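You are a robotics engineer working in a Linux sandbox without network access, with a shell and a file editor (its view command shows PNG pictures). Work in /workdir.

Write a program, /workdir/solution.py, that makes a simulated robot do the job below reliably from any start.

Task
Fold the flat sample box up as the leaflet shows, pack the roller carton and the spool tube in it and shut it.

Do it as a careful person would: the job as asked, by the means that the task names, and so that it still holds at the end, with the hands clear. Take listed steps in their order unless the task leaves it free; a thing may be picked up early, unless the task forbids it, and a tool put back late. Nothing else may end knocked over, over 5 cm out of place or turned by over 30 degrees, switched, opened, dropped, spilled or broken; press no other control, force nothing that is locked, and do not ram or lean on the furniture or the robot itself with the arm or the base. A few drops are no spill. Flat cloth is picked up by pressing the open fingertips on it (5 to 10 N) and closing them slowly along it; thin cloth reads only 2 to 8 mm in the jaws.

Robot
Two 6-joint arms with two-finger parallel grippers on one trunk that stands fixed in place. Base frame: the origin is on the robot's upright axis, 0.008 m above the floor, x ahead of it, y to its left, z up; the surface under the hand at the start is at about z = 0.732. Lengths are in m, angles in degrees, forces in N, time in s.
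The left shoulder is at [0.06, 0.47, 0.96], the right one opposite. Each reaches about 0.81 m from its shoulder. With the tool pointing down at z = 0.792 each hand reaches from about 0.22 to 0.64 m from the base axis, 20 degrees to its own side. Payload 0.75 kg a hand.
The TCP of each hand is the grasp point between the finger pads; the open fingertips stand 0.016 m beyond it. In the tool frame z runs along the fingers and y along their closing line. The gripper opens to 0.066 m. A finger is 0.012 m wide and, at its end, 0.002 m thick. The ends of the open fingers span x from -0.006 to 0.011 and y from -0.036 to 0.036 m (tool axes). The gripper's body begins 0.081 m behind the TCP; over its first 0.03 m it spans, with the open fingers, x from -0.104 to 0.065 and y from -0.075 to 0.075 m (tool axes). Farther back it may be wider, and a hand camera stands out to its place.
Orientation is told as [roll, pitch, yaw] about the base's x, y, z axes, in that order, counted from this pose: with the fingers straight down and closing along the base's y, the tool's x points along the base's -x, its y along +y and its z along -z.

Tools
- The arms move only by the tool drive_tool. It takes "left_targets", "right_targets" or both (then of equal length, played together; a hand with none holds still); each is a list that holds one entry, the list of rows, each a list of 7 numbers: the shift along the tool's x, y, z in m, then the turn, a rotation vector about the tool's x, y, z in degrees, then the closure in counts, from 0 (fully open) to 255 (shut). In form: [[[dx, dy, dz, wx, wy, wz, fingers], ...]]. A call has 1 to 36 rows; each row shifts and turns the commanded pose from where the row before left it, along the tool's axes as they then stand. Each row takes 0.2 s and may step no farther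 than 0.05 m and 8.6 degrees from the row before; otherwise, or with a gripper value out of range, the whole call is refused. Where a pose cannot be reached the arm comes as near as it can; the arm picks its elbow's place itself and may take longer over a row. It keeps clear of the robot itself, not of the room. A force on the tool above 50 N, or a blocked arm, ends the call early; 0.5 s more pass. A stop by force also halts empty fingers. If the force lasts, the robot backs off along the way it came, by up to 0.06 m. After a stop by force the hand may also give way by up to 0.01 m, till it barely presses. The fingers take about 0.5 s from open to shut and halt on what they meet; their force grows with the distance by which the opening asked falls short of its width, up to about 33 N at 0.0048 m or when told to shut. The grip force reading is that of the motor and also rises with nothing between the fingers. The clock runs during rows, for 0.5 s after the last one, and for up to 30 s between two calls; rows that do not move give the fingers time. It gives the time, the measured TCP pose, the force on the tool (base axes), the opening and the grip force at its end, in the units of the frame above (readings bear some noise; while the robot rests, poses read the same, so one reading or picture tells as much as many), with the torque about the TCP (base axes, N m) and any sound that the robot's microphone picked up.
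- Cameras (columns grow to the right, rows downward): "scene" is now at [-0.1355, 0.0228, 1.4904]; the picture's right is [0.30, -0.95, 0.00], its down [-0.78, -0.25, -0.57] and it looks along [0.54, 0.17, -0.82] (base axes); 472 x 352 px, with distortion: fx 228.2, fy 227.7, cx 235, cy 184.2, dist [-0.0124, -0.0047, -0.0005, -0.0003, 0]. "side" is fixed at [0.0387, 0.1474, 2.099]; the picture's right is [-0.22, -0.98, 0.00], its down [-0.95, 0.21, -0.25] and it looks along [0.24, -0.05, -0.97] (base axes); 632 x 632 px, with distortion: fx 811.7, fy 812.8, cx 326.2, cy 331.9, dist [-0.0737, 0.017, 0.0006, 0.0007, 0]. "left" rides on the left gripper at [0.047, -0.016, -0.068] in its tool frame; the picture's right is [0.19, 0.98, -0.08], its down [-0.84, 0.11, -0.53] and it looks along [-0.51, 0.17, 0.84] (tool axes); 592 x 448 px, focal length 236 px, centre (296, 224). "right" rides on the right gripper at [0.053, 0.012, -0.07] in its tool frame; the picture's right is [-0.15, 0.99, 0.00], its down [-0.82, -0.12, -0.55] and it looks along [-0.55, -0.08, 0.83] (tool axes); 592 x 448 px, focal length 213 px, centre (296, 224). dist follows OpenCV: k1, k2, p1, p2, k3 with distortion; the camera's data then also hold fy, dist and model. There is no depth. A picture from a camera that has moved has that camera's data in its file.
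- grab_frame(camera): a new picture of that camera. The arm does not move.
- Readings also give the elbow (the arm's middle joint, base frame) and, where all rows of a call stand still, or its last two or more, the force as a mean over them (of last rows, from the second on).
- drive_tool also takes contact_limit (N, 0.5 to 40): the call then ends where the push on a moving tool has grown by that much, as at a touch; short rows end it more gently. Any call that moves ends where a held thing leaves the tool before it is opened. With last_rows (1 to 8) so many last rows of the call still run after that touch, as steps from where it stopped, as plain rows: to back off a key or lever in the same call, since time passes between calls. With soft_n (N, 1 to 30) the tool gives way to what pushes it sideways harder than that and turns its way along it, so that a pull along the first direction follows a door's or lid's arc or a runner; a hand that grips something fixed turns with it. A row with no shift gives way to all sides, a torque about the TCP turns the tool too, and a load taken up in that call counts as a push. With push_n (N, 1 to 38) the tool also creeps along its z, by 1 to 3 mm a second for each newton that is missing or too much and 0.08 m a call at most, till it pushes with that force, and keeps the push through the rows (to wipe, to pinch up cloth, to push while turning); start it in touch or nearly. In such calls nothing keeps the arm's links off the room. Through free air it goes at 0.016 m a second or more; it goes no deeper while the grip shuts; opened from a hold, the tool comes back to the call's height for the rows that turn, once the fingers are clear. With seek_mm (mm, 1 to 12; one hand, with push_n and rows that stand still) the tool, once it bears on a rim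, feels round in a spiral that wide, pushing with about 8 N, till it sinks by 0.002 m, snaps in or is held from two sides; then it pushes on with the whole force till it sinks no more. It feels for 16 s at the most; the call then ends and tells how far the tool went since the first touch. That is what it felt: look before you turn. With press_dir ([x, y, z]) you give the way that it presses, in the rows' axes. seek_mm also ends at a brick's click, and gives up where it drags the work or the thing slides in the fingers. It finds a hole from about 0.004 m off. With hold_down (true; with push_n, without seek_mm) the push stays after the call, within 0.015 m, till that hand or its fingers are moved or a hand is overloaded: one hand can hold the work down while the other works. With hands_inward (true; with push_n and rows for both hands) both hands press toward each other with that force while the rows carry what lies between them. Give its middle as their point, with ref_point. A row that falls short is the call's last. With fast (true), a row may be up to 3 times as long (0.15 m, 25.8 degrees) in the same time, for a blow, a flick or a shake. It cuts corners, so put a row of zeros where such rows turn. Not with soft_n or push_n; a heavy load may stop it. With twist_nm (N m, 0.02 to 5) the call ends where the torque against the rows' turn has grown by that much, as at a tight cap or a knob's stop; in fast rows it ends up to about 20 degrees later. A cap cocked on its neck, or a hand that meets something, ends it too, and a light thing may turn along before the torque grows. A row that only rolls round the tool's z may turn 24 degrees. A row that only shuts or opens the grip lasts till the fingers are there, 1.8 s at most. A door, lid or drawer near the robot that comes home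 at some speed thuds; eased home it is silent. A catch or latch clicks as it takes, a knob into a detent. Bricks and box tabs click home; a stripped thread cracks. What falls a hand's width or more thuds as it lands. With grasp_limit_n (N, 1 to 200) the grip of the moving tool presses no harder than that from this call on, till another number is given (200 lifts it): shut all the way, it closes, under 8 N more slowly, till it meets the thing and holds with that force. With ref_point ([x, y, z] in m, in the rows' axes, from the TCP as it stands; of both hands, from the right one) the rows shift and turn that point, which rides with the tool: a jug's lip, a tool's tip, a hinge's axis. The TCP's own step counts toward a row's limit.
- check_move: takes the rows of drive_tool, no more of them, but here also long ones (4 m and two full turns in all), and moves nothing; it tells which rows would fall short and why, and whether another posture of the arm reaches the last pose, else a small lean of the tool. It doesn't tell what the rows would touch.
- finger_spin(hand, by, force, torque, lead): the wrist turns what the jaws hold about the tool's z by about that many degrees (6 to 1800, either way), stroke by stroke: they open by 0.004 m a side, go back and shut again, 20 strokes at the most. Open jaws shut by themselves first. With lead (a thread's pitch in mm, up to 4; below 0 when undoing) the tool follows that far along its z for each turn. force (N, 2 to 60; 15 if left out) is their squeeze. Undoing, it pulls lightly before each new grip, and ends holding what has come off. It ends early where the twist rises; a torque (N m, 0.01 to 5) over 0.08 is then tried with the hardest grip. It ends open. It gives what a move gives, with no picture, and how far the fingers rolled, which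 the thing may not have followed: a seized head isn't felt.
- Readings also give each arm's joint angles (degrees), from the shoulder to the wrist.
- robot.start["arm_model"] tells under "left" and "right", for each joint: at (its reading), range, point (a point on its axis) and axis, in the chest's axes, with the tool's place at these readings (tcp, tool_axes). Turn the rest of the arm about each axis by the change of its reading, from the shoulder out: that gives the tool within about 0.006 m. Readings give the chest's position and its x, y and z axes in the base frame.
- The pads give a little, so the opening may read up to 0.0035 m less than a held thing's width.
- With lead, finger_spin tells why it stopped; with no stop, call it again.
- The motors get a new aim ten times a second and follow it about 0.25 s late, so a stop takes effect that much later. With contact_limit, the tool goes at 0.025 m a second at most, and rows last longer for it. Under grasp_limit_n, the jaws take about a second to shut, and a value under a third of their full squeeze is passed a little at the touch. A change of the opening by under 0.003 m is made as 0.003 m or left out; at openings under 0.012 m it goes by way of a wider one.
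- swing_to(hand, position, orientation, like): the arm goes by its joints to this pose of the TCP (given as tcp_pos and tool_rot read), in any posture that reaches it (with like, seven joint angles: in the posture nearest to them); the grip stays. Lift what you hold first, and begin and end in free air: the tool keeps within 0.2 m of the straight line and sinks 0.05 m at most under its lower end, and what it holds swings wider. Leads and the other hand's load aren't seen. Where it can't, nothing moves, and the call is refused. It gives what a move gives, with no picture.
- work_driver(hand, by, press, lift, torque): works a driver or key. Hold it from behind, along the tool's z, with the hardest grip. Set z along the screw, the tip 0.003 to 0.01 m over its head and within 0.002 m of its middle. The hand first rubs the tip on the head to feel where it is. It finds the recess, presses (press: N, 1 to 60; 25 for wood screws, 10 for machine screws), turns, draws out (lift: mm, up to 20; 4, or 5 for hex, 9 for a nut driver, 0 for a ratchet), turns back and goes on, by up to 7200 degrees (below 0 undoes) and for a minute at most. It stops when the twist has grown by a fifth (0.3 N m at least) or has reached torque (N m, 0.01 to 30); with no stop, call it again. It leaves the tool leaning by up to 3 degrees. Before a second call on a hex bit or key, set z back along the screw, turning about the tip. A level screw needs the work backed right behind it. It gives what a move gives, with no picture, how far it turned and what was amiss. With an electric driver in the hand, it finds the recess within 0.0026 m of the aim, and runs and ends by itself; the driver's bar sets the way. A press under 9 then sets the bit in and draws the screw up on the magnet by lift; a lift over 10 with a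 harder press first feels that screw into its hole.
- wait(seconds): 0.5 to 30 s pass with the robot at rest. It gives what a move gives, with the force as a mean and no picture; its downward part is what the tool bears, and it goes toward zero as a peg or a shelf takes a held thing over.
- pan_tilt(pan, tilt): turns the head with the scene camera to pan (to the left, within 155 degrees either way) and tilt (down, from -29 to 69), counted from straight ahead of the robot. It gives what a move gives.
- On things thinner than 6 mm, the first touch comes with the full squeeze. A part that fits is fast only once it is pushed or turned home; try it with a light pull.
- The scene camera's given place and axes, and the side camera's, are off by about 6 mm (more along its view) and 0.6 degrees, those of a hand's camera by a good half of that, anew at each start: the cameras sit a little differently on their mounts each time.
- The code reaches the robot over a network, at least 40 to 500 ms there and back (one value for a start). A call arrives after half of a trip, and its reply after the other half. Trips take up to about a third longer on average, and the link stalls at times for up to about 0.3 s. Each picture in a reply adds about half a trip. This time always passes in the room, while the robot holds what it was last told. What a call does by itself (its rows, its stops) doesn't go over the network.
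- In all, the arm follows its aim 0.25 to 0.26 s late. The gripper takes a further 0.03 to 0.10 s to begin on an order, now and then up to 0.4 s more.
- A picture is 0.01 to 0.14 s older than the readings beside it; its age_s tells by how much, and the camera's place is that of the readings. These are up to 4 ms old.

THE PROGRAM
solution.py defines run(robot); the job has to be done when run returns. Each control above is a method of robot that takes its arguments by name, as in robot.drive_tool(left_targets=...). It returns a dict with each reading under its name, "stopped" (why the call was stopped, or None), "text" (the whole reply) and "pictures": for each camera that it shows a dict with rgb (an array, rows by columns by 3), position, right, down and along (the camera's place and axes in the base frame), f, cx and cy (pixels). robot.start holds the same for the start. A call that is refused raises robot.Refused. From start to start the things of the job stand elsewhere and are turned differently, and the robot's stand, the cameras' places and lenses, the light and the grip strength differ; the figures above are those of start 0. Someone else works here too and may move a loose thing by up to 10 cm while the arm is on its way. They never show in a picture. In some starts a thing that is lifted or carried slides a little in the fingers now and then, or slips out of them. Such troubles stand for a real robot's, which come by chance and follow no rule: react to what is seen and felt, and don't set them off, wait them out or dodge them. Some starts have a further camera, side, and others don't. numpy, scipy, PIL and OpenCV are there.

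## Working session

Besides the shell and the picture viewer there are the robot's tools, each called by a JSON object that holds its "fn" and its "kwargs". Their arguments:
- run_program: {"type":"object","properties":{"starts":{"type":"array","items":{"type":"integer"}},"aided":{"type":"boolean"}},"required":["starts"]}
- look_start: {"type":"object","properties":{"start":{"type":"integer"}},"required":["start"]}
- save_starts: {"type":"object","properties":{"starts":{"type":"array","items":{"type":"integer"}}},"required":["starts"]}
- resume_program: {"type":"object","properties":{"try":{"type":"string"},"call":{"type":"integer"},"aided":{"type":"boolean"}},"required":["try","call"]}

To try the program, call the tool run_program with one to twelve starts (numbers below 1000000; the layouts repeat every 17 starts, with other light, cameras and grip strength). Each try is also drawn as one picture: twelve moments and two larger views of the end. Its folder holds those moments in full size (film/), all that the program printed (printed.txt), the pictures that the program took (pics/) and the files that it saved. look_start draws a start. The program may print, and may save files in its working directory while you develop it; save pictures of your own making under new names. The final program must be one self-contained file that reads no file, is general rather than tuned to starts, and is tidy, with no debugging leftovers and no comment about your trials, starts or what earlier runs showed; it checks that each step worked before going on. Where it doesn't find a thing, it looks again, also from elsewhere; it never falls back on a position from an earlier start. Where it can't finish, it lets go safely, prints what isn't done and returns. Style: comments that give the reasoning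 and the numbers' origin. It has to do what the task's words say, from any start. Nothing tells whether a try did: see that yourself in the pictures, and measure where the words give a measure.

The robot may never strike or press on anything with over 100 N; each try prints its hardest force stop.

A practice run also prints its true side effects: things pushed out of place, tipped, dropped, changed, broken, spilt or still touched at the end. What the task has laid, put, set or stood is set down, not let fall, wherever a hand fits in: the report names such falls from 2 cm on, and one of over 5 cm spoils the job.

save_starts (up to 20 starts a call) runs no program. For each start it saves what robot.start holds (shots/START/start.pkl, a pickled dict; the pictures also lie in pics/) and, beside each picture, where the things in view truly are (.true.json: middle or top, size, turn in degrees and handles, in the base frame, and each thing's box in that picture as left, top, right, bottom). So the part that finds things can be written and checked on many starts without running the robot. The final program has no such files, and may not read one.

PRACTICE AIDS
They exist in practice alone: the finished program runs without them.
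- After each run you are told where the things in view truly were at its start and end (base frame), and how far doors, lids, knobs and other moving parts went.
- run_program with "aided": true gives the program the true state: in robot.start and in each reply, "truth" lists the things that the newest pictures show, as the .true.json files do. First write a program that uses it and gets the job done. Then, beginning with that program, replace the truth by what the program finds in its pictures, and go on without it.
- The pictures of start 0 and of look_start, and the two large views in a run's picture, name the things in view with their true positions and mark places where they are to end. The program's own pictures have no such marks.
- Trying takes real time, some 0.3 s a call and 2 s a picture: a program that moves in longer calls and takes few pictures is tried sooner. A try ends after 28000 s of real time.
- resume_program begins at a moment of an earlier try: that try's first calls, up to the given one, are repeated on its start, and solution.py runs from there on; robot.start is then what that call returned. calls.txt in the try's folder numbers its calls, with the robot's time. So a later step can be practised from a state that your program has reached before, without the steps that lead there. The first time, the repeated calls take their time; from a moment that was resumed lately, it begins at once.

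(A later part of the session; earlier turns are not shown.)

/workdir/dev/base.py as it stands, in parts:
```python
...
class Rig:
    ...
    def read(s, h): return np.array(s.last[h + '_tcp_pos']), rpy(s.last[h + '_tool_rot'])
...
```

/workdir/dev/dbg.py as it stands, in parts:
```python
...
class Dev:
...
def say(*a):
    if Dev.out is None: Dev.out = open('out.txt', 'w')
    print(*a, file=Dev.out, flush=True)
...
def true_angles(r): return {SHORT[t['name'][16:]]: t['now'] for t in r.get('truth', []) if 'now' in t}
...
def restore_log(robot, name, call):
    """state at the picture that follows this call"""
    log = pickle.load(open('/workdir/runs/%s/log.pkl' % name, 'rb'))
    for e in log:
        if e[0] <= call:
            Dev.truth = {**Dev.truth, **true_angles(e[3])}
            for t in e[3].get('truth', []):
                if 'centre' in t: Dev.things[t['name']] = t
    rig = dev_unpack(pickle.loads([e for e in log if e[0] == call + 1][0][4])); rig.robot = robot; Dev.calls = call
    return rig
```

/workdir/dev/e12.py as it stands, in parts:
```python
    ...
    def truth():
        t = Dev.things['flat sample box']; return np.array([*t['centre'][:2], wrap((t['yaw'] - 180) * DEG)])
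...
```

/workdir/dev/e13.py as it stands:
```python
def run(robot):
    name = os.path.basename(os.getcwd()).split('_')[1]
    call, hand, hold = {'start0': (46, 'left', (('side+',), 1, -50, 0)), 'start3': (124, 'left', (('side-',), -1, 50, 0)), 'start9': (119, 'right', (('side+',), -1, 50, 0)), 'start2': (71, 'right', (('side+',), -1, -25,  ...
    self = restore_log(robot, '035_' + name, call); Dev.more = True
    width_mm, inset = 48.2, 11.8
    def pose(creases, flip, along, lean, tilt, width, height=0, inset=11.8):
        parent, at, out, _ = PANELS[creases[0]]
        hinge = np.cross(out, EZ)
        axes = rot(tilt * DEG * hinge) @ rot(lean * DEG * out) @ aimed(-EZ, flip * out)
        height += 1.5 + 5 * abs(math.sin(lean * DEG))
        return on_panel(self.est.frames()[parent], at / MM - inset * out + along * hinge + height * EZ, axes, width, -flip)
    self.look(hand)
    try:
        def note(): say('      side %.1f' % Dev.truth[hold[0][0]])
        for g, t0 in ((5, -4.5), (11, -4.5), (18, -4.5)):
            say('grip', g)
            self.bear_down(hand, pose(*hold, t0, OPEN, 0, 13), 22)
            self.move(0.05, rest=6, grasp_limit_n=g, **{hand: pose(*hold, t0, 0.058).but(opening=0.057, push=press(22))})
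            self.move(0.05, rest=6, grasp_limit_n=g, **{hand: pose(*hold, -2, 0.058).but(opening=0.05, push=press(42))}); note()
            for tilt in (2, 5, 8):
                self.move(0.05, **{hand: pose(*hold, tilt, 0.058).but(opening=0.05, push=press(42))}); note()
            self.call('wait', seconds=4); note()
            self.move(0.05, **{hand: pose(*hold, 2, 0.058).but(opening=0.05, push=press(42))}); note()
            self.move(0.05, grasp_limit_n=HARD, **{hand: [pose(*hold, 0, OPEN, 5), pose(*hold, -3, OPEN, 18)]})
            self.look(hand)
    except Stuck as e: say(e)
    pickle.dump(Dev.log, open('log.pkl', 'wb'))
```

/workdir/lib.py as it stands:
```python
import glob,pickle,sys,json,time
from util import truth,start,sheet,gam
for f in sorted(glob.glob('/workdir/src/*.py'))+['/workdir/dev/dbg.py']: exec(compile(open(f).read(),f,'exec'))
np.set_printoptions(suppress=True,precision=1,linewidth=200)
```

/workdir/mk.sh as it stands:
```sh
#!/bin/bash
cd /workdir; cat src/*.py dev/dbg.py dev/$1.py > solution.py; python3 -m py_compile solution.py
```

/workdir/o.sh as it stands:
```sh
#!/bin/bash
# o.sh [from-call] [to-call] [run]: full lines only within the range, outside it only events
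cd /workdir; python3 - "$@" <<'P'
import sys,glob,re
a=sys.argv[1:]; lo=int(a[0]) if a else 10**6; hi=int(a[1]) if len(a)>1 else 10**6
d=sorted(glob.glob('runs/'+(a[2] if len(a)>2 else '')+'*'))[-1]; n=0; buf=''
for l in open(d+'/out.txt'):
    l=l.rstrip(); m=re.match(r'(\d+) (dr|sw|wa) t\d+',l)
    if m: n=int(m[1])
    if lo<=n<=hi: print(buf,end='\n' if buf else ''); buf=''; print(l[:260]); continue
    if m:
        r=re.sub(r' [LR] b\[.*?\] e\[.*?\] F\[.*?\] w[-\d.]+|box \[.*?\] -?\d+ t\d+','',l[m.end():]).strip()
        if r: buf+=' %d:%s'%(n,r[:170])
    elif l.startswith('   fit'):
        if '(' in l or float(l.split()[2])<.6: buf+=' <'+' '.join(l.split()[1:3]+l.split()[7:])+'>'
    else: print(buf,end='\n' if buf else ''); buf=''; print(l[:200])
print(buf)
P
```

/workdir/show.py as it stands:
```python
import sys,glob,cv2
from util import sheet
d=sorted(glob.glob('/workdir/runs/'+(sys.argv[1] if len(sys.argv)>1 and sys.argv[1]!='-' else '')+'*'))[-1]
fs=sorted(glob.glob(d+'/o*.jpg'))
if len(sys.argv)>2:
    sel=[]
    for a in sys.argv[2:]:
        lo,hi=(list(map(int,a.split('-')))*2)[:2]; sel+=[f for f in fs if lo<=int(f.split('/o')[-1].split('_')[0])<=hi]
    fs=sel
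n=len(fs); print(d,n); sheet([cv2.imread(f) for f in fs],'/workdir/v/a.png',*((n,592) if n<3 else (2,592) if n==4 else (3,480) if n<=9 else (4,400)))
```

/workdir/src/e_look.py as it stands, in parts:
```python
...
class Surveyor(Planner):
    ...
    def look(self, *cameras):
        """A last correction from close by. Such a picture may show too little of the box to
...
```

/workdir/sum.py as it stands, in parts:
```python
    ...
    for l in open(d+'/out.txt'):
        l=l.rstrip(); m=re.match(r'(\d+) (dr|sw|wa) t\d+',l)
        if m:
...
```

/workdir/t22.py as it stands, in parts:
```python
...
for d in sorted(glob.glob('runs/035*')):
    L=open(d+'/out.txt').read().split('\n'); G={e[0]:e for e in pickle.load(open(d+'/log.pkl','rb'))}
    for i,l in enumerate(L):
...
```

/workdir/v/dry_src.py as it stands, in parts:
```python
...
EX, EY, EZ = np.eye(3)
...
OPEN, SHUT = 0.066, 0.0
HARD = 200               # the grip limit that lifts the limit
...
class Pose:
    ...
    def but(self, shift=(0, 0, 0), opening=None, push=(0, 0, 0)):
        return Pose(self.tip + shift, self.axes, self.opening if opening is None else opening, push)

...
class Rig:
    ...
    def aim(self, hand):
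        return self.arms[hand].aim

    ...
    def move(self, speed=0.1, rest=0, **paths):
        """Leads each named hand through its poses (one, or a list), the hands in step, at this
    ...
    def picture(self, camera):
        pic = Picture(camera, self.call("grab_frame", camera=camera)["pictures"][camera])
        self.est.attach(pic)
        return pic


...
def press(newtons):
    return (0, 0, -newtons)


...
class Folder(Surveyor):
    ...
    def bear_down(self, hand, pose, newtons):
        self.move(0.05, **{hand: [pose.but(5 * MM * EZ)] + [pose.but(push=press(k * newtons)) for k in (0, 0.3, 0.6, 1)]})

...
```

```bash
cd /workdir && ./o.sh 0 999 | sed -e ':a;N;$!ba;s/\n      side/ >/g' | sed 's/ dr t[0-9]* . b\[[^]]*\]//'
```

```text
   fit left 0.87 [1.9 -3.3 2.2] 0.3
grip 5
48 e[0.8 -1.2 1.7] F[-7.9 3.0 19.5] w64.6 T[0.7 -6.0 0.7] g0 box [333 59 734] -21 t0
49 e[5.0 -0.3 0.6] F[11.8 -4.9 4.9] w56.9 T[-0.6 -3.0 -1.1] g3
50 e[3.1 0.7 -0.0] F[11.8 -4.9 13.6] w52.7 T[-0.6 3.9 -1.3] g7 > 2.0
51 e[2.4 1.1 -0.5] F[12.7 -5.9 12.9] w52.3 T[0.2 3.4 -0.6] g6  side+=6 > 5.8
52 e[1.6 1.6 -0.4] F[13.2 -5.6 13.1] w52.1 T[-0.1 3.4 -0.4] g4  side+=9 > 8.9
53 e[0.5 2.1 -0.7] F[12.1 -5.2 13.3] w51.8 T[-0.2 4.0 -0.3] g4 box [330 59 734] -20 t0 side+=12 > 11.8
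54 wa t101 > 11.8
55 e[0.5 2.4 -0.5] F[-0.4 1.3 24.2] w52.0 T[0.1 4.8 -0.1] g5  side+=5 > 5.3
56 e[0.1 -0.1 -0.0] F[-6.2 3.5 1.0] w66.0 T[-0.1 -0.5 -0.3] g0  side+=1
   fit left 0.90 [2.8 -2.9 2.2] -0.3
grip 11
58 e[1.4 -1.8 1.1] F[0.3 0.1 19.7] w65.3 T[1.2 -5.5 0.0] g0
59 e[5.3 -0.5 0.7] F[12.2 -5.3 5.4] w57.6 T[0.2 -2.4 -1.3] g3
60 e[3.4 0.2 -0.2] F[9.9 -4.4 14.6] w52.3 T[-1.5 2.2 -0.2] g9 > 2.3
61 e[3.3 0.2 -0.5] F[12.1 -5.3 14.8] w52.1 T[-0.7 4.0 -1.5] g8  side+=6 > 6.5
62 e[1.8 1.1 -0.5] F[13.2 -5.6 14.3] w51.4 T[0.9 3.1 -0.7] g6 box [326 60 734] -19 t0 side+=9 > 9.4
63 e[0.9 1.2 -0.6] F[11.8 -5.0 14.0] w51.1 T[1.1 4.1 -0.3] g5  side+=12 > 12.0
64 wa t118 > 12.0
65 e[1.1 1.5 -0.4] F[0.3 0.6 25.5] w51.4 T[-0.8 4.7 -0.1] g5  side+=6 > 5.9
66 e[-1.2 -1.6 -0.0] F[-6.9 2.5 0.5] w66.0 T[-0.2 -0.7 0.2] g0  side+=0
   fit left 0.90 [2.5 -2.6 2.2] -0.0
grip 18
68 e[0.9 -0.8 1.4] F[-1.9 1.1 18.9] w65.6 T[1.3 -5.0 0.2] g0
69 e[5.9 -0.0 0.7] F[11.1 -5.2 5.1] w57.8 T[-0.4 -3.4 -1.2] g3
70 e[3.0 1.8 -0.2] F[11.9 -5.3 13.6] w50.0 T[-0.9 3.3 -0.6] g1 box [322 62 734] -17 t0 > 2.1
71 e[2.5 2.1 -0.4] F[12.4 -4.9 14.0] w49.9 T[-0.3 3.4 -1.5] g1  side+=6 > 5.8
72 e[1.3 2.6 -0.9] F[12.7 -5.7 13.2] w49.8 T[-0.0 3.6 -0.2] g1  side+=9 > 8.6
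73 e[1.1 2.6 -1.1] F[12.1 -4.7 14.2] w49.7 T[0.7 3.9 -0.5] g0  side+=12 > 11.5
74 wa t134 > 11.7
75 e[0.6 3.2 -0.6] F[0.5 1.0 25.6] w49.9 T[-0.1 5.2 0.1] g1  side+=5 > 5.1
76 e[-1.2 -0.1 1.4] F[-5.8 3.5 1.0] w65.9 T[-0.1 -0.8 0.0] g0 box [319 63 734] -16 t0 side+=1
   fit left 0.89 [2.6 -3.2 2.2] -0.3
```

```bash
cd /workdir && python3 - <<'P'
s=open('dev/e13.py').read()
a=s.index("    try:\n"); b=s.index("    except Stuck")
s=s[:a]+'''    try:
        def note(): say('      side %.1f' % Dev.truth[hold[0][0]]); return Dev.truth[hold[0][0]]
        for g, n in ((4, 40), (11, 65), (20, 80)):
            say('grip', g, n); t0 = -3.5
            self.bear_down(hand, pose(*hold, t0, OPEN, 0, 14), 10)
            self.move(0.05, rest=2, grasp_limit_n=g, **{hand: pose(*hold, t0, 0.061, 0, 13).but(push=press(10))})
            self.move(0.05, rest=6, grasp_limit_n=g, **{hand: [pose(*hold, -2, 0.061, 0, 13).but(push=press(n * k)) for k in (.5, 1, 1)] + [pose(*hold, -2, 0.059).but(opening=0.044, push=press(n))]}); note()
            try:
              for tilt in (8, 10, 12, 14, 16, 18, 21, 24):
                self.move(0.05, go_on=0, **{hand: pose(*hold, tilt, 0.058).but(opening=0.044, push=press(n))})
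                if note() < tilt - 2: break
              else: break
            except Stuck as e: say(e)
            self.move(0.05, grasp_limit_n=HARD, **{hand: [self.aim(hand).but(0.004 * EZ), pose(*hold, 0, OPEN, 5), pose(*hold, -3, OPEN, 18)]})
            self.look(hand)
'''+s[b:]
open('dev/e13.py','w').write(s)
P
./mk.sh e13
```

```text
(no output)
```

{"fn": "resume_program", "kwargs": {"try": "035_start0", "call": 46, "aided": true}}

```text
start 0: the program ran to its end; ended at 119 s after 23 calls; force stops 0; side effects: sample box is still touched; sample box left side is still touched; picture: runs/040_start0/film.png
truly, at the start (base frame, m): flat sample box middle [0.333, 0.059, 0.734], turned 159.0 degrees; roller carton middle [0.438, 0.299, 0.742], turned -99.0 degrees; flat sample box inside top [0.332, 0.057, 0.735], turned 159.0 degrees; spool tube middle [0.359, 0.321, 0.743], turned -82.0 degrees; flat sample box back wall middle [0.298, -0.033, 0.734], turned to -0.0 degrees (shut 90.0, open 0.0); flat sample box right back ear middle [0.195, 0.006, 0.734], turned to 0.0 degrees (shut 90.0, open 0.0); flat sample box right side middle [0.229, 0.098, 0.734], turned to 0.0 degrees (shut 90.0, open 0.0); flat sample box lid middle [0.265, -0.12, 0.734], turned to 0.0 degrees (shut 90.0, open 0.0); flat sample box left back ear middle [0.402, -0.072, 0.734], turned to 0.0 degrees (shut 90.0, open 0.0); flat sample box left side middle [0.436, 0.02, 0.734], turned to 0.0 degrees (shut 90.0, open 0.0); flat sample box front wall middle [0.367, 0.151, 0.734], turned to -0.0 degrees (shut 90.0, open 0.0); flat sample box right lid wing middle [0.17, -0.088, 0.734], turned to 0.0 degrees (shut 90.0, open 0.0); flat sample box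 right front ear middle [0.265, 0.191, 0.734], turned to -0.0 degrees (shut 90.0, open 0.0); flat sample box wall top middle [0.377, 0.176, 0.734], turned to -0.0 degrees (shut 90.0, open 0.0); flat sample box left lid wing middle [0.358, -0.159, 0.734], turned to 0.0 degrees (shut 90.0, open 0.0); flat sample box left front ear middle [0.471, 0.113, 0.734], turned to -0.0 degrees (shut 90.0, open 0.0)
truly, at the end (base frame, m): flat sample box middle [0.331, 0.059, 0.734], turned 160.0 degrees; roller carton middle [0.438, 0.299, 0.742], turned -99.0 degrees; flat sample box inside top [0.33, 0.058, 0.735], turned 160.0 degrees; spool tube middle [0.359, 0.321, 0.743], turned -82.0 degrees; flat sample box left side middle [0.43, 0.023, 0.748], turned to 36.5 degrees (shut 90.0, open 0.0); flat sample box left front ear middle [0.464, 0.117, 0.748], turned to -0.0 degrees (shut 90.0, open 0.0); flat sample box front wall middle [0.364, 0.152, 0.734], turned to 0.0 degrees (shut 90.0, open 0.0); flat sample box wall top middle [0.373, 0.178, 0.734], turned to -0.0 degrees (shut 90.0, open 0.0); flat sample box inner wall middle [0.383, 0.203, 0.734], turned to -0.0 degrees (shut 90.0, open 0.0); flat sample box left back ear middle [0.397, -0.068, 0.748], turned to -0.0 degrees (shut 90.0, open 0.0); flat sample box back wall middle [0.297, -0.033, 0.734], turned to 0.0 degrees (shut 90.0, open 0.0); flat sample box right side middle [0.227, 0.097, 0.734], turned to 0.0 degrees (shut 90.0, open 0.0); flat sample box right front ear middle [0.261, 0.191, 0.734], turned to 0.0 degrees (shut 90.0, open 0.0); flat sample box left lid wing middle [0.359, -0.157, 0.734], turned to 0.0 degrees (shut 90.0, open 0.0); flat sample box right back ear middle [0.193, 0.005, 0.734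], turned to 0.0 degrees (shut 90.0, open 0.0); flat sample box lid middle [0.265, -0.12, 0.734], turned to -0.0 degrees (shut 90.0, open 0.0)
truly, parts that move: flat sample box back wall turns from 90 (shut) to 0 (open) degrees: -0 at the start, -0 to -0 on the way, 0 at the end; flat sample box right back ear turns from 90 (shut) to 0 (open) degrees: 0 at the start, 0 to 0 on the way, 0 at the end; flat sample box right side turns from 90 (shut) to 0 (open) degrees: 0 at the start, 0 to 0 on the way, 0 at the end; flat sample box lid turns from 90 (shut) to 0 (open) degrees: 0 at the start, 0 to 0 on the way, -0 at the end; flat sample box left back ear turns from 90 (shut) to 0 (open) degrees: 0 at the start, 0 to 0 on the way, -0 at the end; flat sample box left side turns from 90 (shut) to 0 (open) degrees: 0 at the start, 0 to 36.5 on the way, 36.5 at the end; flat sample box front wall turns from 90 (shut) to 0 (open) degrees: -0 at the start, -0 to -0 on the way, 0 at the end; flat sample box right lid wing turns from 90 (shut) to 0 (open) degrees: 0 at the start, 0 to 0 on the way, 0 at the end
```

```bash
cd /workdir && ./o.sh 0 999 | sed -e ':a;N;$!ba;s/\n      side/ >/g' | sed 's/ dr t[0-9]* . b\[[^]]*\]//'
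```

```text
   fit left 0.87 [1.9 -3.3 2.2] 0.3
grip 4 40
48 e[-0.4 -0.0 0.9] F[-0.9 0.4 11.0] w65.3 T[0.7 -2.4 0.4] g0 box [333 59 734] -21 t0
49 e[0.6 0.7 0.3] F[5.6 -2.2 1.9] w59.9 T[-0.0 -0.4 0.0] g0
50 e[0.2 0.9 -0.6] F[4.2 -1.9 17.1] w59.8 T[-0.3 5.7 -0.6] g4 > 0.9
51 e[-0.1 1.0 -0.4] F[12.2 -5.0 13.7] w59.2 T[0.6 4.5 -0.9] g2  side+=13 > 13.2
52 e[-0.3 1.2 -0.5] F[12.1 -4.3 13.5] w59.0 T[-0.4 5.1 -1.0] g1 > 15.1
53 e[-0.6 1.5 -0.0] F[9.0 -3.4 15.8] w58.7 T[-0.3 3.8 -0.8] g3  side+=18 > 17.7
54 e[-0.7 1.3 -0.5] F[11.7 -5.5 12.7] w58.6 T[-0.0 4.6 -0.5] g2 > 19.6
55 e[-0.9 1.6 -0.3] F[12.5 -4.3 12.6] w58.3 T[0.6 3.9 -1.1] g2  side+=22 > 22.2
56 e[-7.9 1.8 -2.8] F[0.6 0.2 17.7] w44.8 T[1.0 3.1 -0.0] g0  side+=5 > 5.0
57 e[-1.1 -0.8 -0.5] F[-6.2 2.2 -0.1] w66.0 T[0.2 -0.8 -0.4] g0
   fit left 0.86 [2.5 -2.3 2.2] -0.3 side+=0(5)
grip 11 65
59 e[-0.9 -0.6 -0.7] F[-3.4 2.5 8.3] w65.6 T[0.0 -1.8 0.6] g0
60 e[1.1 -0.4 -1.1] F[5.9 -2.9 1.7] w60.2 T[0.2 -1.9 -0.6] g1
61 e[0.1 -0.0 -1.7] F[6.2 -3.4 32.1] w58.7 T[-0.5 7.5 0.7] g9 > 5.3
62 e[-0.0 -0.1 -1.1] F[15.3 -7.0 27.4] w58.0 T[1.5 4.9 -0.7] g9  side+=18 > 17.7
63 e[-0.0 0.0 -1.3] F[19.5 -8.8 25.2] w57.8 T[1.9 6.2 -0.7] g9 > 20.1
64 e[-0.2 0.2 -1.2] F[17.3 -7.8 27.9] w57.6 T[1.9 6.3 -1.0] g9  side+=23 > 22.6
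65 e[-0.3 0.3 -1.5] F[20.0 -8.6 27.5] w57.5 T[0.8 5.9 -1.6] g9 > 24.5
66 e[-0.5 0.1 -1.0] F[18.1 -7.4 27.3] w57.2 T[1.9 5.6 -1.7] g9  side+=27 > 27.2
67 e[-1.1 0.4 -1.1] F[19.3 -8.9 25.7] w57.0 T[0.6 4.8 -2.1] g8 > 29.3
68 e[-1.0 -0.0 -1.2] F[19.7 -9.8 25.9] w56.6 T[0.0 3.7 -2.2] g9  side+=33 > 33.1
69 e[-1.0 0.2 -1.4] F[18.8 -8.3 27.0] w56.2 T[1.0 3.1 -2.0] g9  side+=36 > 36.5
```

```bash
cd /workdir && python3 - <<'P'
s=open('dev/e13.py').read()
a=s.index("    try:\n"); b=s.index("    except Stuck as e: say(e)\n    pickle")
s=s[:a]+'''    try:
        def stuck(): t = Dev.things['flat sample box']; return t['tilt'] > 0.6 or t['centre'][2] > z0 + 0.001
        z0 = Dev.things['flat sample box']['centre'][2]
        def test(tilt, n):
            say('tilt', tilt, n)
            self.move(0.05, rest=5, **{hand: [pose(*hold, tilt, OPEN, 12), pose(*hold, tilt, OPEN, 3)] + [pose(*hold, tilt, OPEN).but(push=press(n * k)) for k in (0, .3, .6, 1)]})
            self.move(0.05, **{hand: pose(*hold, tilt, OPEN, 12)})
            return stuck()
        if any(test(tilt, n) for tilt, n in ((20, 50), (30, 35), (30, 50), (38, 22), (38, 35), (46, 12), (46, 22), (46, 35), (46, 50))):
            say('STUCK')
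            for tilt in (25, 10, 0):
                self.move(0.05, **{hand: [self.aim(hand).but(-0.012 * EZ), pose(*hold, tilt, OPEN, 0)]})
                self.move(0.05, **{hand: pose(*hold, tilt, OPEN, 12)})
                if not stuck(): break
'''+s[b:]
open('dev/e13.py','w').write(s)
P
./mk.sh e13
```

```text
(no output)
```

{"fn": "resume_program", "kwargs": {"try": "035_start3", "call": 124, "aided": true}}

```text
start 3: the program ran to its end; ended at 294 s after 17 calls; force stops 0; side effects: the hand isn't clear of sample box; picture: runs/041_start3/film.png
truly, at the start (base frame, m): flat sample box middle [0.3, -0.12, 0.751], turned -163.0 degrees; roller carton middle [0.47, 0.259, 0.76], turned -135.0 degrees; flat sample box inside top [0.301, -0.121, 0.753], turned -163.0 degrees; spool tube middle [0.257, 0.238, 0.761], turned 149.0 degrees; flat sample box left side middle [0.406, -0.088, 0.751], turned to 0.0 degrees (shut 90.0, open 0.0); flat sample box front wall middle [0.272, -0.025, 0.751], turned to -0.0 degrees (shut 90.0, open 0.0); flat sample box left front ear middle [0.378, 0.008, 0.751], turned to -0.0 degrees (shut 90.0, open 0.0); flat sample box wall top middle [0.264, 0.001, 0.751], turned to -0.0 degrees (shut 90.0, open 0.0); flat sample box back wall middle [0.328, -0.214, 0.751], turned to -0.0 degrees (shut 90.0, open 0.0); flat sample box left back ear middle [0.434, -0.182, 0.751], turned to 0.0 degrees (shut 90.0, open 0.0); flat sample box inner wall middle [0.257, 0.027, 0.751], turned to 0.0 degrees (shut 90.0, open 0.0); flat sample box right side middle [0.194, -0.151, 0.751], turned to 0.0 degrees (shut 90.0, open 0.0); flat sample box right front ear middle [0.166, -0.055, 0.751], turned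 to -0.0 degrees (shut 90.0, open 0.0); flat sample box right back ear middle [0.222, -0.245, 0.751], turned to 0.0 degrees (shut 90.0, open 0.0); flat sample box lid middle [0.354, -0.303, 0.751], turned to 0.0 degrees (shut 90.0, open 0.0); flat sample box left lid wing middle [0.451, -0.277, 0.751], turned to 0.0 degrees (shut 90.0, open 0.0)
truly, at the end (base frame, m): flat sample box middle [0.399, 0.024, 0.751], turned -179.0 degrees; roller carton middle [0.499, 0.256, 0.76], turned 121.0 degrees; flat sample box inside top [0.399, 0.023, 0.753], turned -179.0 degrees; spool tube middle [0.32, 0.298, 0.761], turned 179.0 degrees; flat sample box right side middle [0.288, 0.023, 0.752], turned to 1.3 degrees (shut 90.0, open 0.0); flat sample box right front ear middle [0.288, 0.123, 0.752], turned to 0.6 degrees (shut 90.0, open 0.0); flat sample box front wall middle [0.398, 0.123, 0.751], turned to 0.6 degrees (shut 90.0, open 0.0); flat sample box wall top middle [0.398, 0.15, 0.752], turned to 0.0 degrees (shut 90.0, open 0.0); flat sample box right back ear middle [0.29, -0.075, 0.752], turned to 0.3 degrees (shut 90.0, open 0.0); flat sample box inner wall middle [0.397, 0.177, 0.752], turned to 0.0 degrees (shut 90.0, open 0.0); flat sample box back wall middle [0.4, -0.074, 0.751], turned to -0.0 degrees (shut 90.0, open 0.0); flat sample box left side middle [0.491, 0.025, 0.775], turned to 76.3 degrees (shut 90.0, open 0.0); flat sample box left front ear middle [0.49, 0.125, 0.774], turned to -0.3 degrees (shut 90.0, open 0.0); flat sample box left back ear middle [0.492, -0.072, 0.774], turned to -0.1 degrees (shut 90.0, open 0.0); flat sample box right lid wing middle [0.301, -0.171, 0.751], turned to 0.1 degrees (shut 90.0, open 0.0); flat sample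 box lid middle [0.401, -0.167, 0.751], turned to -0.0 degrees (shut 90.0, open 0.0)
truly, parts that move: flat sample box left side turns from 90 (shut) to 0 (open) degrees: 0 at the start, 0 to 76.6 on the way, 76.3 at the end; flat sample box front wall turns from 90 (shut) to 0 (open) degrees: -0 at the start, -0 to 0.6 on the way, 0.6 at the end; flat sample box left front ear turns from 90 (shut) to 0 (open) degrees: -0 at the start, -0.3 to -0 on the way, -0.3 at the end; flat sample box wall top turns from 90 (shut) to 0 (open) degrees: -0 at the start, -0 to -0 on the way, 0 at the end; flat sample box back wall turns from 90 (shut) to 0 (open) degrees: -0 at the start, -1 to -0 on the way, -0 at the end; flat sample box left back ear turns from 90 (shut) to 0 (open) degrees: 0 at the start, -0.1 to 0 on the way, -0.1 at the end; flat sample box inner wall turns from 90 (shut) to 0 (open) degrees: 0 at the start, 0 to 0 on the way, 0 at the end; flat sample box right side turns from 90 (shut) to 0 (open) degrees: 0 at the start, 0 to 1.3 on the way, 1.3 at the end
```

```bash
cd /workdir && ./o.sh 0 999 | sed -e ':a;N;$!ba;s/\n      side/ >/g' | sed 's/ dr t[0-9]* . b\[[^]]*\]//'
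```

```text
   fit left 0.84 [1.6 2.2 -0.3] 0.4
tilt 20 50
126 e[-0.0 1.6 -1.9] F[-4.0 1.2 42.0] w63.1 T[3.3 -8.4 1.5] g0 box [397 19 751] 0 t0 side+=77
127 e[0.1 0.8 -1.5] F[-0.3 -0.1 -2.8] w65.9 T[-0.5 -1.0 -0.1] g0
tilt 30 35
128 e[1.6 0.8 -1.8] F[-5.5 3.3 28.8] w63.3 T[1.0 -4.8 1.7] g0
129 e[1.2 0.1 -0.2] F[-0.2 -0.5 -1.8] w65.9 T[-0.0 -0.9 0.3] g0
tilt 30 50
130 e[3.0 -0.6 -2.9] F[-2.7 -2.3 40.5] w62.3 T[2.4 -5.9 1.5] g0
131 e[2.2 1.1 0.8] F[2.7 -1.9 -1.4] w65.9 T[0.4 -0.2 -0.1] g0
tilt 38 22
132 e[2.4 -0.3 -1.1] F[-1.3 -0.5 20.2] w63.6 T[1.1 -1.4 0.4] g0
133 e[0.4 -1.1 -0.7] F[2.7 -3.6 -2.8] w65.9 T[-0.7 -1.1 0.2] g0 box [397 22 751] 0 t0
tilt 38 35
134 e[2.0 -1.0 -2.1] F[-2.7 -0.8 29.5] w62.7 T[0.9 -2.0 0.7] g0
135 e[1.0 0.7 -0.6] F[3.8 -3.8 -3.5] w65.9 T[-0.1 -1.1 -0.1] g0
tilt 46 12
136 e[1.8 0.0 -0.3] F[-1.4 1.1 14.7] w64.2 T[0.8 -0.1 -0.5] g0
137 e[-0.6 0.4 -0.9] F[3.8 -3.8 -2.7] w65.9 T[-0.1 -0.8 0.2] g0
tilt 46 22
138 e[0.9 -0.7 -1.3] F[-2.6 0.1 21.3] w63.3 T[0.1 0.4 0.7] g0
139 e[0.2 1.3 -2.2] F[3.3 -3.9 -3.0] w65.9 T[-0.1 -0.8 -0.2] g0 box [397 25 765] 0 t3
STUCK
140 e[0.0 -0.7 0.8] F[3.4 -4.1 -2.1] w65.9 T[0.8 0.6 -0.2] g0 box [399 24 751] 1 t0
141 e[-1.8 2.4 -3.0] F[0.8 0.1 -3.2] w65.9 T[-1.2 -0.3 0.5] g0
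```

```bash
cd /workdir
./o.sh 284 345 035_start5 | sed -n '/STEP 6/,$p' | cut -c1-170 | head -75
```

```text
STEP 6 fold up the front wall
  plan lever up the inner left 40 ('top', 'inner') -1 0 0 |  0s
285 dr t628 R b[-153.0 -301.2 244.8] e[-0.6 -0.0 -1.3] F[2.1 2.0 0.8] w63.4
286 dr t635 L b[-3.1 146.3 19.5] e[0.3 -2.0 1.7] F[0.6 -0.9 1.4] w65.7
   fit left 0.82 [0.3 -1.8 -0.1] -0.2
288 dr t638 L b[-3.8 149.0 -0.4] e[-0.4 0.6 -1.3] F[-3.9 4.6 16.4] w65.3
289 dr t643 L b[-3.5 137.2 19.2] e[-0.1 1.7 -0.3] F[-4.3 8.6 20.9] w52.1  inner=40 top=11
290 dr t644 L b[-2.9 139.6 28.7] e[0.5 -0.7 0.1] F[3.5 -5.8 -2.9] w65.7  inner=16 top=2
291 dr t647 L b[-3.7 108.0 66.3] e[-0.3 0.4 -0.2] F[-3.5 6.2 0.7] w65.7
292 dr t650 L b[-55.7 84.0 206.9] e[0.8 -0.6 -0.7] F[1.6 -3.4 0.0] w65.7
   fit left 0.79 [2.1 -2.3 -0.0] -0.6 inner=4(16)
   fit scene 0.77 [1.6 -2.2 0.1] -0.6 inner=4(16)
  plan lever up the inner left 40 ('top', 'inner') -1 0 0 |  0s
295 dr t653 L b[-3.5 147.4 23.2] e[-0.1 -0.7 -1.3] F[-2.5 2.6 0.8] w65.7
   fit left 0.77 [-0.1 -2.9 0.0] -0.5 inner=9(16) top=7(2)
297 dr t655 L b[-4.3 149.2 0.1] e[-0.9 0.9 -0.7] F[-0.1 1.9 16.6] w65.7
298 dr t661 L b[-4.4 134.5 17.4] e[-1.0 -0.2 -1.4] F[-3.0 6.4 19.9] w46.0  inner=68
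299 dr t662 L b[-2.3 140.0 27.0] e[1.1 -0.3 -1.6] F[2.5 -3.9 -1.9] w65.7 box [355 -4 734] 0 t0 inner=33
300 dr t664 L b[-3.7 107.2 66.7] e[-0.3 -0.4 0.2] F[-4.4 7.2 0.2] w65.7
301 dr t667 L b[-57.9 82.2 206.2] e[-1.4 -2.1 -1.4] F[1.6 -3.6 0.1] w65.7
   fit left 0.75 [-0.8 -0.4 0.1] -0.4 inner=8(33) top=8(2)
   fit scene 0.82 [-0.1 -1.1 0.2] -0.5 inner=12(33) top=13(2)
  plan raise the front wall left 1 0 |  0s
  plan hold the box down right -45 330 35 | card=14 1s
304 dr t676 L b[-79.9 462.4 245.5] e[-0.9 -2.1 -0.3] F[2.7 -0.3 0.5] w65.7
305 dr t679 R b[30.5 -62.9 52.2] e[-1.7 0.7 0.6] F[-4.2 -3.1 0.8] w41.8
   fit right 0.95 [-0.4 -1.6 0.2] -0.3 inner=12(33) top=13(2)
307 dr t682 R b[5.0 -47.3 2.0] e[2.6 -0.9 -0.4] F[-2.7 -1.1 24.6] w41.8
308 dr t687 L b[1.9 176.8 41.5] e[-1.5 -0.1 0.7] F[-1.9 1.1 1.8] w25.2
   fit left 0.77 [-0.8 -2.6 0.2] -0.6 inner=16(33) top=16(2)
   fit right 0.56 [-0.4 -2.7 0.2] -0.6 inner=16(33) top=16(2)
311 dr t690 L b[2.3 149.2 25.8] e[-1.1 0.1 -0.2] F[-1.9 1.4 2.8] w25.2
312 dr t698 L b[1.1 26.5 56.6] e[-2.3 1.4 -4.3] F[-2.9 3.8 0.6] w25.2  front=8
313 dr t699 L b[1.5 26.0 56.4] e[-1.9 0.9 -4.5] F[-3.2 4.1 0.5] w25.2
314 dr t702 L b[3.7 118.5 73.1] e[0.3 -3.8 1.8] F[0.8 -0.9 1.2] w25.2
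315 dr t704 L b[3.2 155.3 105.8] e[-0.2 -2.5 -0.9] F[2.8 -1.3 -2.0] w25.2
316 dr t707 R b[36.7 -66.1 57.5] e[-0.7 0.2 -2.3] F[0.4 0.4 -2.3] w41.8
317 dr t710 R b[-151.3 -295.7 245.0] e[0.5 0.1 -0.8] F[1.7 1.6 1.1] w65.7
318 dr t713 L b[-2.8 98.0 208.8] e[-1.0 -1.0 0.6] F[-2.6 3.0 -0.4] w65.9
   fit left 0.50 [0.5 6.4 0.2] 0.4 front=15(8) inner=23(33) top=19(1)
   fit scene 0.82 [-0.2 1.6 0.1] -0.3 fe-=72(76) inner=24(33) top=19(1)
MISHAP 320 the front stays at 10 degrees @ raise_front>require
321 dr t717 L b[1.6 106.7 275.5] e[-1.3 -3.1 -1.1] F[0.8 -0.2 -1.4] w65.9
322 sw t718 L b[0.5 110.6 287.9] e[-2.4 0.9 11.3] F[-3.7 3.0 -2.0] w65.9
323 sw t720 L b[-77.1 460.3 243.3] e[-80.0 350.6 -53.4] F[2.7 0.1 1.3] w65.9
324 dr t724 L b[1.6 39.1 208.7] e[0.7 -1.4 0.9] F[-3.3 3.7 -1.4] w65.9
   fit left 0.67 [0.3 -0.3 0.1] 0.2 be-=81(76) inner=23(33) top=17(1)
   fit scene 0.84 [-0.0 -0.5 0.1] -0.3 be-=81(76) inner=23(33) top=15(1)
  plan raise the front wall left 1 0 |  0s
  plan hold the box down right -45 315 25 | other hand=9 1s
327 dr t731 L b[-77.8 461.9 243.9] e[-0.2 -1.2 -2.0] F[2.7 -0.6 0.5] w65.9
328 dr t735 R b[19.2 -63.0 57.1] e[-0.9 2.1 0.5] F[-2.5 -2.4 0.8] w39.3
   fit right 0.95 [-0.4 -0.7 0.1] -0.3 inner=23(33) top=15(1)
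330 dr t738 R b[2.6 -47.9 1.0] e[0.4 -0.8 -1.2] F[-2.0 -0.9 21.8] w38.9
331 dr t742 L b[1.1 169.0 60.3] e[-2.3 1.5 0.6] F[-2.1 0.9 1.0] w26.0
   fit left 0.72 [-0.3 0.3 0.0] -0.5 inner=22(33) top=15(1)
   fit right 0.79 [-0.3 -0.2 0.0] -0.3 inner=22(33) top=15(1)
334 dr t745 L b[3.3 145.7 36.4] e[-0.1 1.7 -0.6] F[-2.2 2.0 0.8] w26.0
335 dr t753 L b[2.5 28.3 56.3] e[-0.9 3.3 -4.6] F[-2.9 3.7 0.6] w26.0  front=12
336 dr t754 L b[2.0 28.3 55.3] e[-1.4 3.2 -5.5] F[-3.0 4.3 1.3] w26.0
337 dr t757 L b[3.4 120.1 73.5] e[0.0 0.6 1.0] F[1.0 -0.8 1.1] w26.0
338 dr t760 L b[3.1 155.9 106.7] e[-0.3 1.0 -1.2] F[2.3 -1.0 -1.7] w26.0
339 dr t762 R b[21.1 -67.5 63.6] e[-1.8 1.2 -2.0] F[0.4 0.3 -2.0] w39.3
340 dr t766 R b[-154.1 -297.2 244.5] e[-0.7 0.3 -1.4] F[1.9 1.9 0.6] w65.9
341 dr t769 L b[-0.8 100.9 207.0] e[0.7 1.9 -1.2] F[-2.9 3.0 -0.7] w65.9
   fit left 0.40 [0.2 10.6 0.0] 0.3 front=28(12) inner=16(33) top=18(1)
   fit scene 0.63 [0.0 8.0 -0.0] -0.1 front=20(12) inner=20(33) top=21(1)
344 dr t772 L b[28.6 57.9 214.3] e[1.0 1.4 -0.3] F[-4.3 5.3 -1.7] w65.9
   fit left 0.30 [1.2 13.6 0.0] -0.8 front=41(12) inner=19(33) side-=71(75) top=13(1)
   fit scene 0.40 [1.0 10.8 -0.0] -0.9 front=39(12) inner=20(33) top=14(1)
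 <left 0.30 front=35(12) inner=19(33) top=18(1)> <scene 0.43 front=34(12) inner=20(33) top=19(1)>
MISHAP 349 the box cannot be made out @ raise_front>inspect
 <left 0.54 be-=82(76) front=30(12) inner=13(33) top=7(1)> <scene 0.81 be-=82(76) front=18(12) inner=20(33) top=12(1)>
  plan raise the front wall left 1 0 |  0s
  plan hold the box down right -45 315 25 | other hand=9 1s
```

```bash
cd /workdir && ./o.sh 272 322 035_start2 | sed -n '/^272/,/^32[2-9]/p' | cut -c1-170; python3 show.py 035_start2 283-320
```

```text
/workdir/runs/035_start2 10
```

View /workdir/v/a.png

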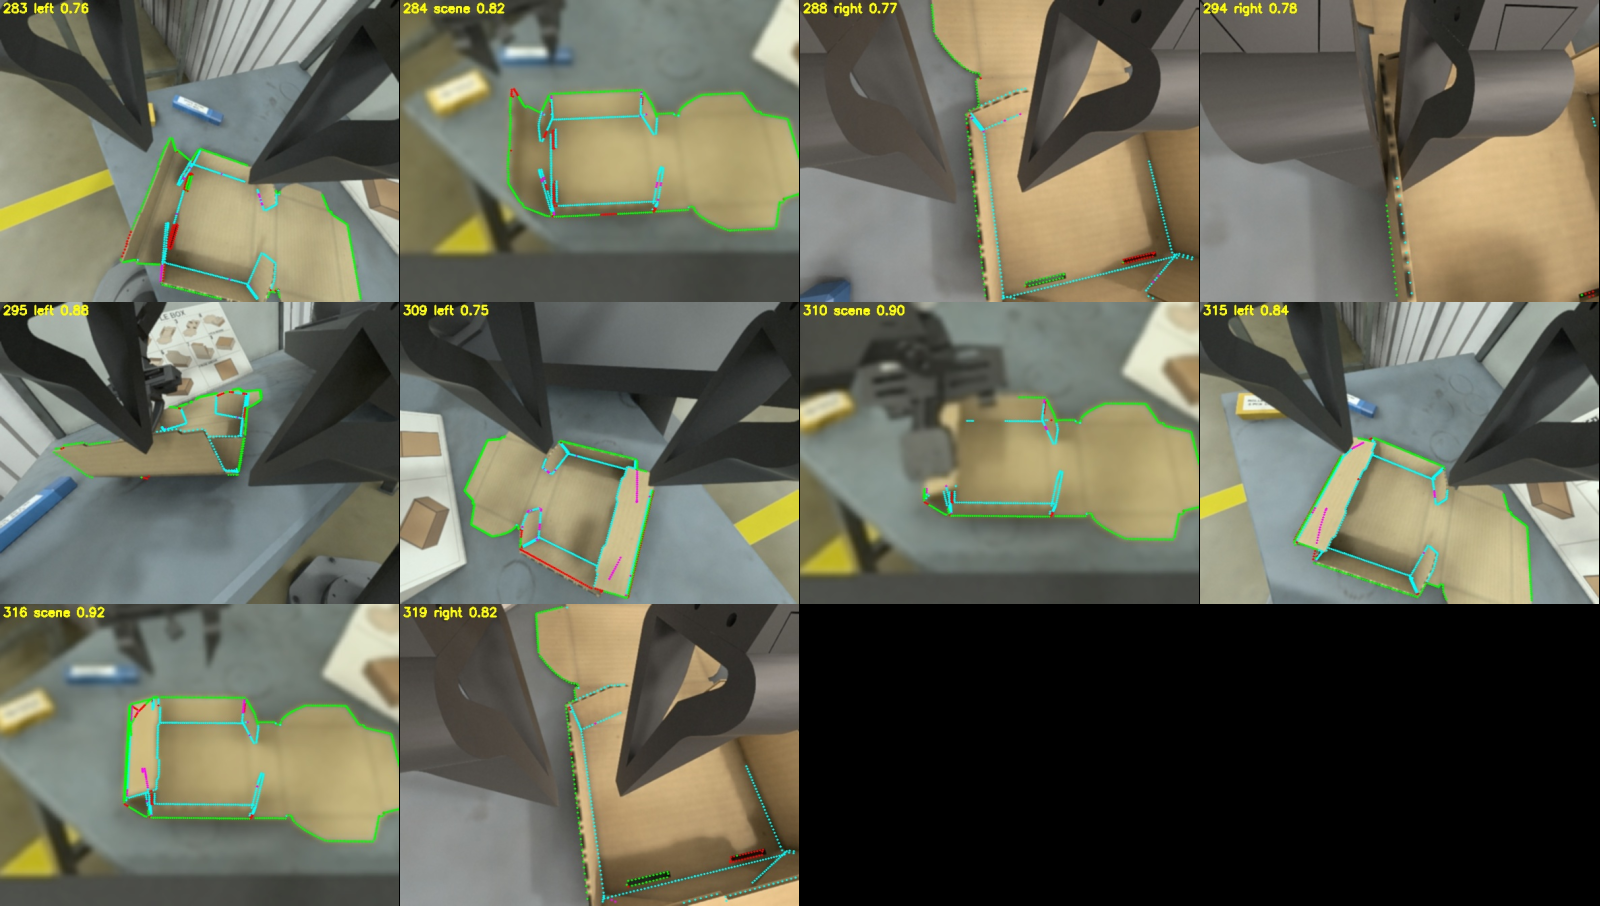

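```bash
cd /workdir && cat > l.sh <<'P'
#!/bin/bash
# l.sh from to [run]: only the lines in this range
cd /workdir; python3 - "$@" <<'Q'
import sys,glob,re
a=sys.argv[1:]; lo,hi=int(a[0]),int(a[1])
d=sorted(glob.glob('runs/'+(a[2] if len(a)>2 else '*')))[-1]; n=0
for l in open(d+'/out.txt'):
    l=l.rstrip(); m=re.match(r'(\d+) (dr|sw|wa) t\d+',l)
    if m: n=int(m[1])
    if lo<=n<=hi:
        l=re.sub(r' (dr) t\d+','',l); l=re.sub(r'([bF])\[(.*?)\]',lambda m:m[1]+'['+' '.join('%.0f'%float(x) for x in m[2].split())+']',l)
        print(l[:200])
Q
P
chmod +x l.sh; ./l.sh 274 308 035_start2; echo; grep -n "roll the front" runs/03[25]*/out.txt runs/033*/out.txt | cut -c1-150
```

```text
275 L b[2 157 14] e[-1.0 2.5 -0.3] F[-2 2 1] w26.2
276 L b[5 25 66] e[1.3 -0.2 5.1] F[-3 4 10] w25.4  front=95 fe+=108 fe-=108 inner=56 top=16
277 L b[5 25 66] e[1.2 -0.1 4.6] F[-1 2 8] w25.4
278 L b[2 122 72] e[-1.1 -0.3 0.5] F[0 -2 2] w26.0  front=47 fe+=76 fe-=76 inner=28 top=5
279 L b[3 158 105] e[-0.6 -0.0 -1.5] F[4 -3 -3] w26.0
280 R b[22 -68 63] e[-1.3 -0.2 -2.4] F[0 -1 -3] w39.0
281 R b[-177 -290 242] e[1.0 0.2 -2.6] F[2 2 1] w66.0
282 L b[5 90 208] e[-1.0 0.7 -0.8] F[-3 4 -1] w66.0
   fit left 0.76 [-2.8 -3.9 -0.4] -0.4 inner=21(27) top=13(4)
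   fit scene 0.82 [-2.5 -3.7 -0.4] -0.5 inner=20(27) top=13(4)
285 wa t642
CHECKPOINT 7 035_start2 285 t642
STEP 7 roll the front wall over into its slots
  plan take a side right 1 side+ -1 -20 -30 | other hand=12 card=5 0s
286 L b[-67 466 242] e[-1.2 0.7 -2.4] F[3 -0 1] w66.0
287 R b[92 -23 65] e[0.0 -0.4 -0.7] F[-4 -3 1] w34.0
   fit right 0.77 [-1.9 -3.8 -0.4] -0.7 inner=20(27) top=13(4)
289 R b[92 -22 11] e[-0.1 0.5 0.0] F[-4 -3 1] w34.0
290 R b[88 -24 13] e[1.2 -1.3 -1.7] F[5 4 0] w1.9 box [372 0 736] 2 t0 front=44 fe+=86 side+=89
291 R b[114 -73 11] e[0.5 0.4 -2.9] F[3 2 4] w1.9 box [401 -44 736] 0 t0
292 R b[85 -24 12] e[-1.5 -0.8 -2.7] F[-2 -0 6] w1.9
  plan roll the front wall left -1 | wrist=2 0s
  plan move the left hand left 0 0 | wrist=4 card=11 0s
293 L b[-77 134 68] e[0.2 1.0 -0.5] F[-2 2 1] w66.0
   fit right 0.78 [-3.0 -3.0 -0.4] -0.1 fe+=75(86) inner=20(27) top=13(4)
   fit left 0.88 [-2.9 -3.2 -0.4] -0.1 fe+=76(86) inner=20(27) top=13(4)
296 L b[-84 56 27] e[-5.9 0.9 -3.9] F[-0 -3 1] w66.0 box [399 -47 736] 0 t0 front=89 fe+=90 fe-=90 inner=121 side-=87 top=26
297 L b[-53 67 24] e[-2.3 0.3 -1.0] F[2 -7 0] w35.9 box [399 -42 736] -2 t0 top=22
298 L b[-53 70 24] e[-2.3 -4.0 8.1] F[0 -2 8] w14.4 box [400 -46 736] -1 t0 inner=125 top=45
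299 R b[87 -26 11] e[0.6 -3.2 -3.1] F[6 5 4] w2.2  top=49
300 L b[-52 69 23] e[-2.0 -4.9 7.2] F[-0 0 5] w12.1  inner=122 top=54
301 L b[-53 70 20] e[-2.2 -4.3 4.0] F[1 -2 13] w10.7  top=60
302 L b[-53 70 14] e[-3.0 -3.9 -1.8] F[2 -3 18] w11.2  inner=119
303 L b[-56 72 6] e[-6.1 -2.1 -9.8] F[1 -2 13] w12.6
304 L b[-57 73 6] e[-6.8 -1.6 -10.2] F[2 -4 0] w12.7
305 L b[-51 62 75] e[-0.3 0.5 0.7] F[-0 1 -1] w29.8 box [397 -47 736] -1 t0 front=52 fe-=78 inner=71 side-=77 top=33
306 R b[84 -52 64] e[-1.8 0.5 -2.2] F[4 3 -2] w30.0  fe+=78 side+=77
307 R b[-195 -251 244] e[0.9 0.1 -0.7] F[-1 -2 -1] w66.0
308 L b[-61 61 200] e[0.1 -0.3 -2.2] F[2 -5 0] w65.8
   fit left 0.75 [-1.8 -3.2 -0.4] 0.1 inner=60(71) side+=85(77) top=43(33)
   fit scene 0.90 [-1.7 -3.5 -0.4] -0.1 inner=60(71) side+=84(77) top=43(33)
MISHAP 310 the front stays at 50 degrees @ lock_front>roll_front>require

runs/032_start15/out.txt:280:STEP 7 roll the front wall over into its slots
runs/032_start15/out.txt:289:  plan roll the front wall left -1 | wrist=8 0s
runs/035_start2/out.txt:326:STEP 7 roll the front wall over into its slots
runs/035_start2/out.txt:335:  plan roll the front wall left -1 | wrist=2 0s
runs/035_start2/out.txt:380:  plan roll the front wall left -1 | wrist=8 0s
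runs/035_start2/out.txt:424:  plan roll the front wall left -1 | wrist=8 0s
runs/035_start2/out.txt:468:  plan roll the front wall left -1 | wrist=8 0s
runs/035_start7/out.txt:308:STEP 7 roll the front wall over into its slots
runs/035_start7/out.txt:317:  plan roll the front wall left -1 | wrist=4 0s
runs/035_start9/out.txt:380:STEP 7 roll the front wall over into its slots
runs/035_start9/out.txt:389:  plan roll the front wall left -1 | wrist=6 0s
runs/033_start14/out.txt:298:STEP 7 roll the front wall over into its slots
runs/033_start14/out.txt:307:  plan roll the front wall left -1 | wrist=3 0s
```

```bash
cd /workdir && cat > t23.py <<'P'
import pickle,sys,glob
from lib import *
for d in sys.argv[1:]:
    d=sorted(glob.glob('runs/'+d))[-1]
    last=None; T={}; print(d,end=': ')
    for c,tool,_,r,_ in pickle.load(open(d+'/log.pkl','rb')):
        T.update(true_angles(r)); v=tuple(round(T.get(k,0)) for k in ('front','top','inner'))
        if last is None or max(abs(np.subtract(v,last)))>1 or r.get('heard'): print('%d:%d/%d/%d%s'%(c,*v,'!' if r.get('heard') else ''),end=' '); last=v
    print()
P
python3 t23.py 032_start15 033_start14 035_start7 035_start9 021* 022*; ./l.sh 280 299 035_start7
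```

```text
runs/032_start15: 1:0/0/0 141:2/0/0 148:0/0/0 172:-2/1/1 173:0/0/0 224:0/18/29 225:0/5/10 236:96/23/44 238:46/10/22 239:44/9/21 257:87/88/50 258:88/89/53 259:90/70/110 262:90/72/108 264:90/82/98! 275:90/89/90 
runs/033_start14: 1:0/0/0 240:0/21/25 241:0/6/8 252:94/27/46 254:45/14/28 255:43/12/24 273:87/88/48 274:88/90/52 275:90/68/112 278:90/73/107 279:90/80/100! 290:89/90/90 
runs/035_start7: 1:0/0/0 243:0/12/34 244:0/2/12 257:95/18/52 259:47/7/27 260:45/7/26 280:87/80/63 281:89/83/58 282:90/68/112 285:90/77/103 286:90/80/100! 297:90/89/90 350:90/81/98 
runs/035_start9: 1:0/0/0 258:-2/0/1 259:0/0/0 311:0/13/32 312:0/2/12 326:95/19/51 328:47/7/26 340:45/7/25 346:87/72/69 347:87/76/66 348:90/68/112 351:90/72/108 353:90/74/107 372:90/84/95! 
runs/021_start15: 179:51/12/24 190:78/14/26 191:90/20/36 192:91/24/44 193:91/29/48 195:91/46/52 196:90/72/53 197:87/86/52 199:87/85/48 200:87/86/46 203:88/94/53 204:90/67/113 208:90/72/108 209:90/80/100! 
runs/022_start15: 218:90/80/99 222:89/90/90 
280 L b[-84 55 27] e[-6.7 0.1 -3.8] F[-1 -3 0] w65.9  front=87 fe+=89 fe-=89 inner=63 side-=88 top=80
281 L b[-53 67 25] e[-2.5 0.3 0.3] F[4 -8 3] w35.7 box [394 -43 737] -2 t0 fe-=92 inner=58 top=83
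282 L b[-52 70 27] e[-2.0 -4.8 11.1] F[0 -2 9] w10.1 box [396 -49 737] 0 t0 front=90 inner=112 top=68
283 R b[89 -29 12] e[3.0 -6.4 -2.0] F[7 3 3] w1.9
284 L b[-52 69 27] e[-1.8 -5.6 10.9] F[1 -3 12] w10.3
285 L b[-52 69 26] e[-1.9 -5.4 10.0] F[-0 -0 18] w10.5  inner=103 top=77
286 L b[-53 69 21] e[-2.2 -5.2 4.9] F[1 -0 22] w10.9  inner=100 top=80 {'heard': 'click, click'}
287 L b[-56 71 10] e[-5.6 -3.3 -6.5] F[2 -4 14] w12.2
288 L b[-57 72 9] e[-6.3 -2.7 -6.8] F[3 -6 6] w12.2 box [393 -49 737] -1 t0
289 L b[-50 64 73] e[0.4 1.8 -1.4] F[0 -1 -2] w30.2
290 R b[85 -53 66] e[-0.3 -0.2 -0.8] F[4 3 -2] w29.8
291 R b[-194 -255 241] e[-0.4 -1.9 0.4] F[-1 -2 -1] w65.7
292 L b[-59 61 203] e[-0.2 0.9 -2.9] F[3 -5 -0] w65.9
   fit left 0.81 [2.5 -1.0 2.7] 0.0 inner=90(99) top=90(80)
   fit scene 0.89 [2.7 -0.3 2.8] -0.1 inner=90(99) top=91(80)
  plan press the front wall left 1 0 |  0s
295 L b[0 66 80] e[0.2 -0.9 -0.3] F[-4 6 0] w50.0
   fit left 0.98 [2.8 -0.8 2.8] -0.2 fe-=95(90) inner=90(99) top=90(80)
297 L b[-0 67 49] e[-0.1 0.0 -1.3] F[2 -2 24] w50.0  inner=90 top=89
298 L b[-1 68 99] e[-1.0 0.6 -0.6] F[0 -0 -2] w50.0
299 wa t714
CHECKPOINT 8 035_start7 299 t714
STEP 8 fold up the back wall
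  plan lever up the flap right 46 ('flap',) -1 0 0 |  0s
```

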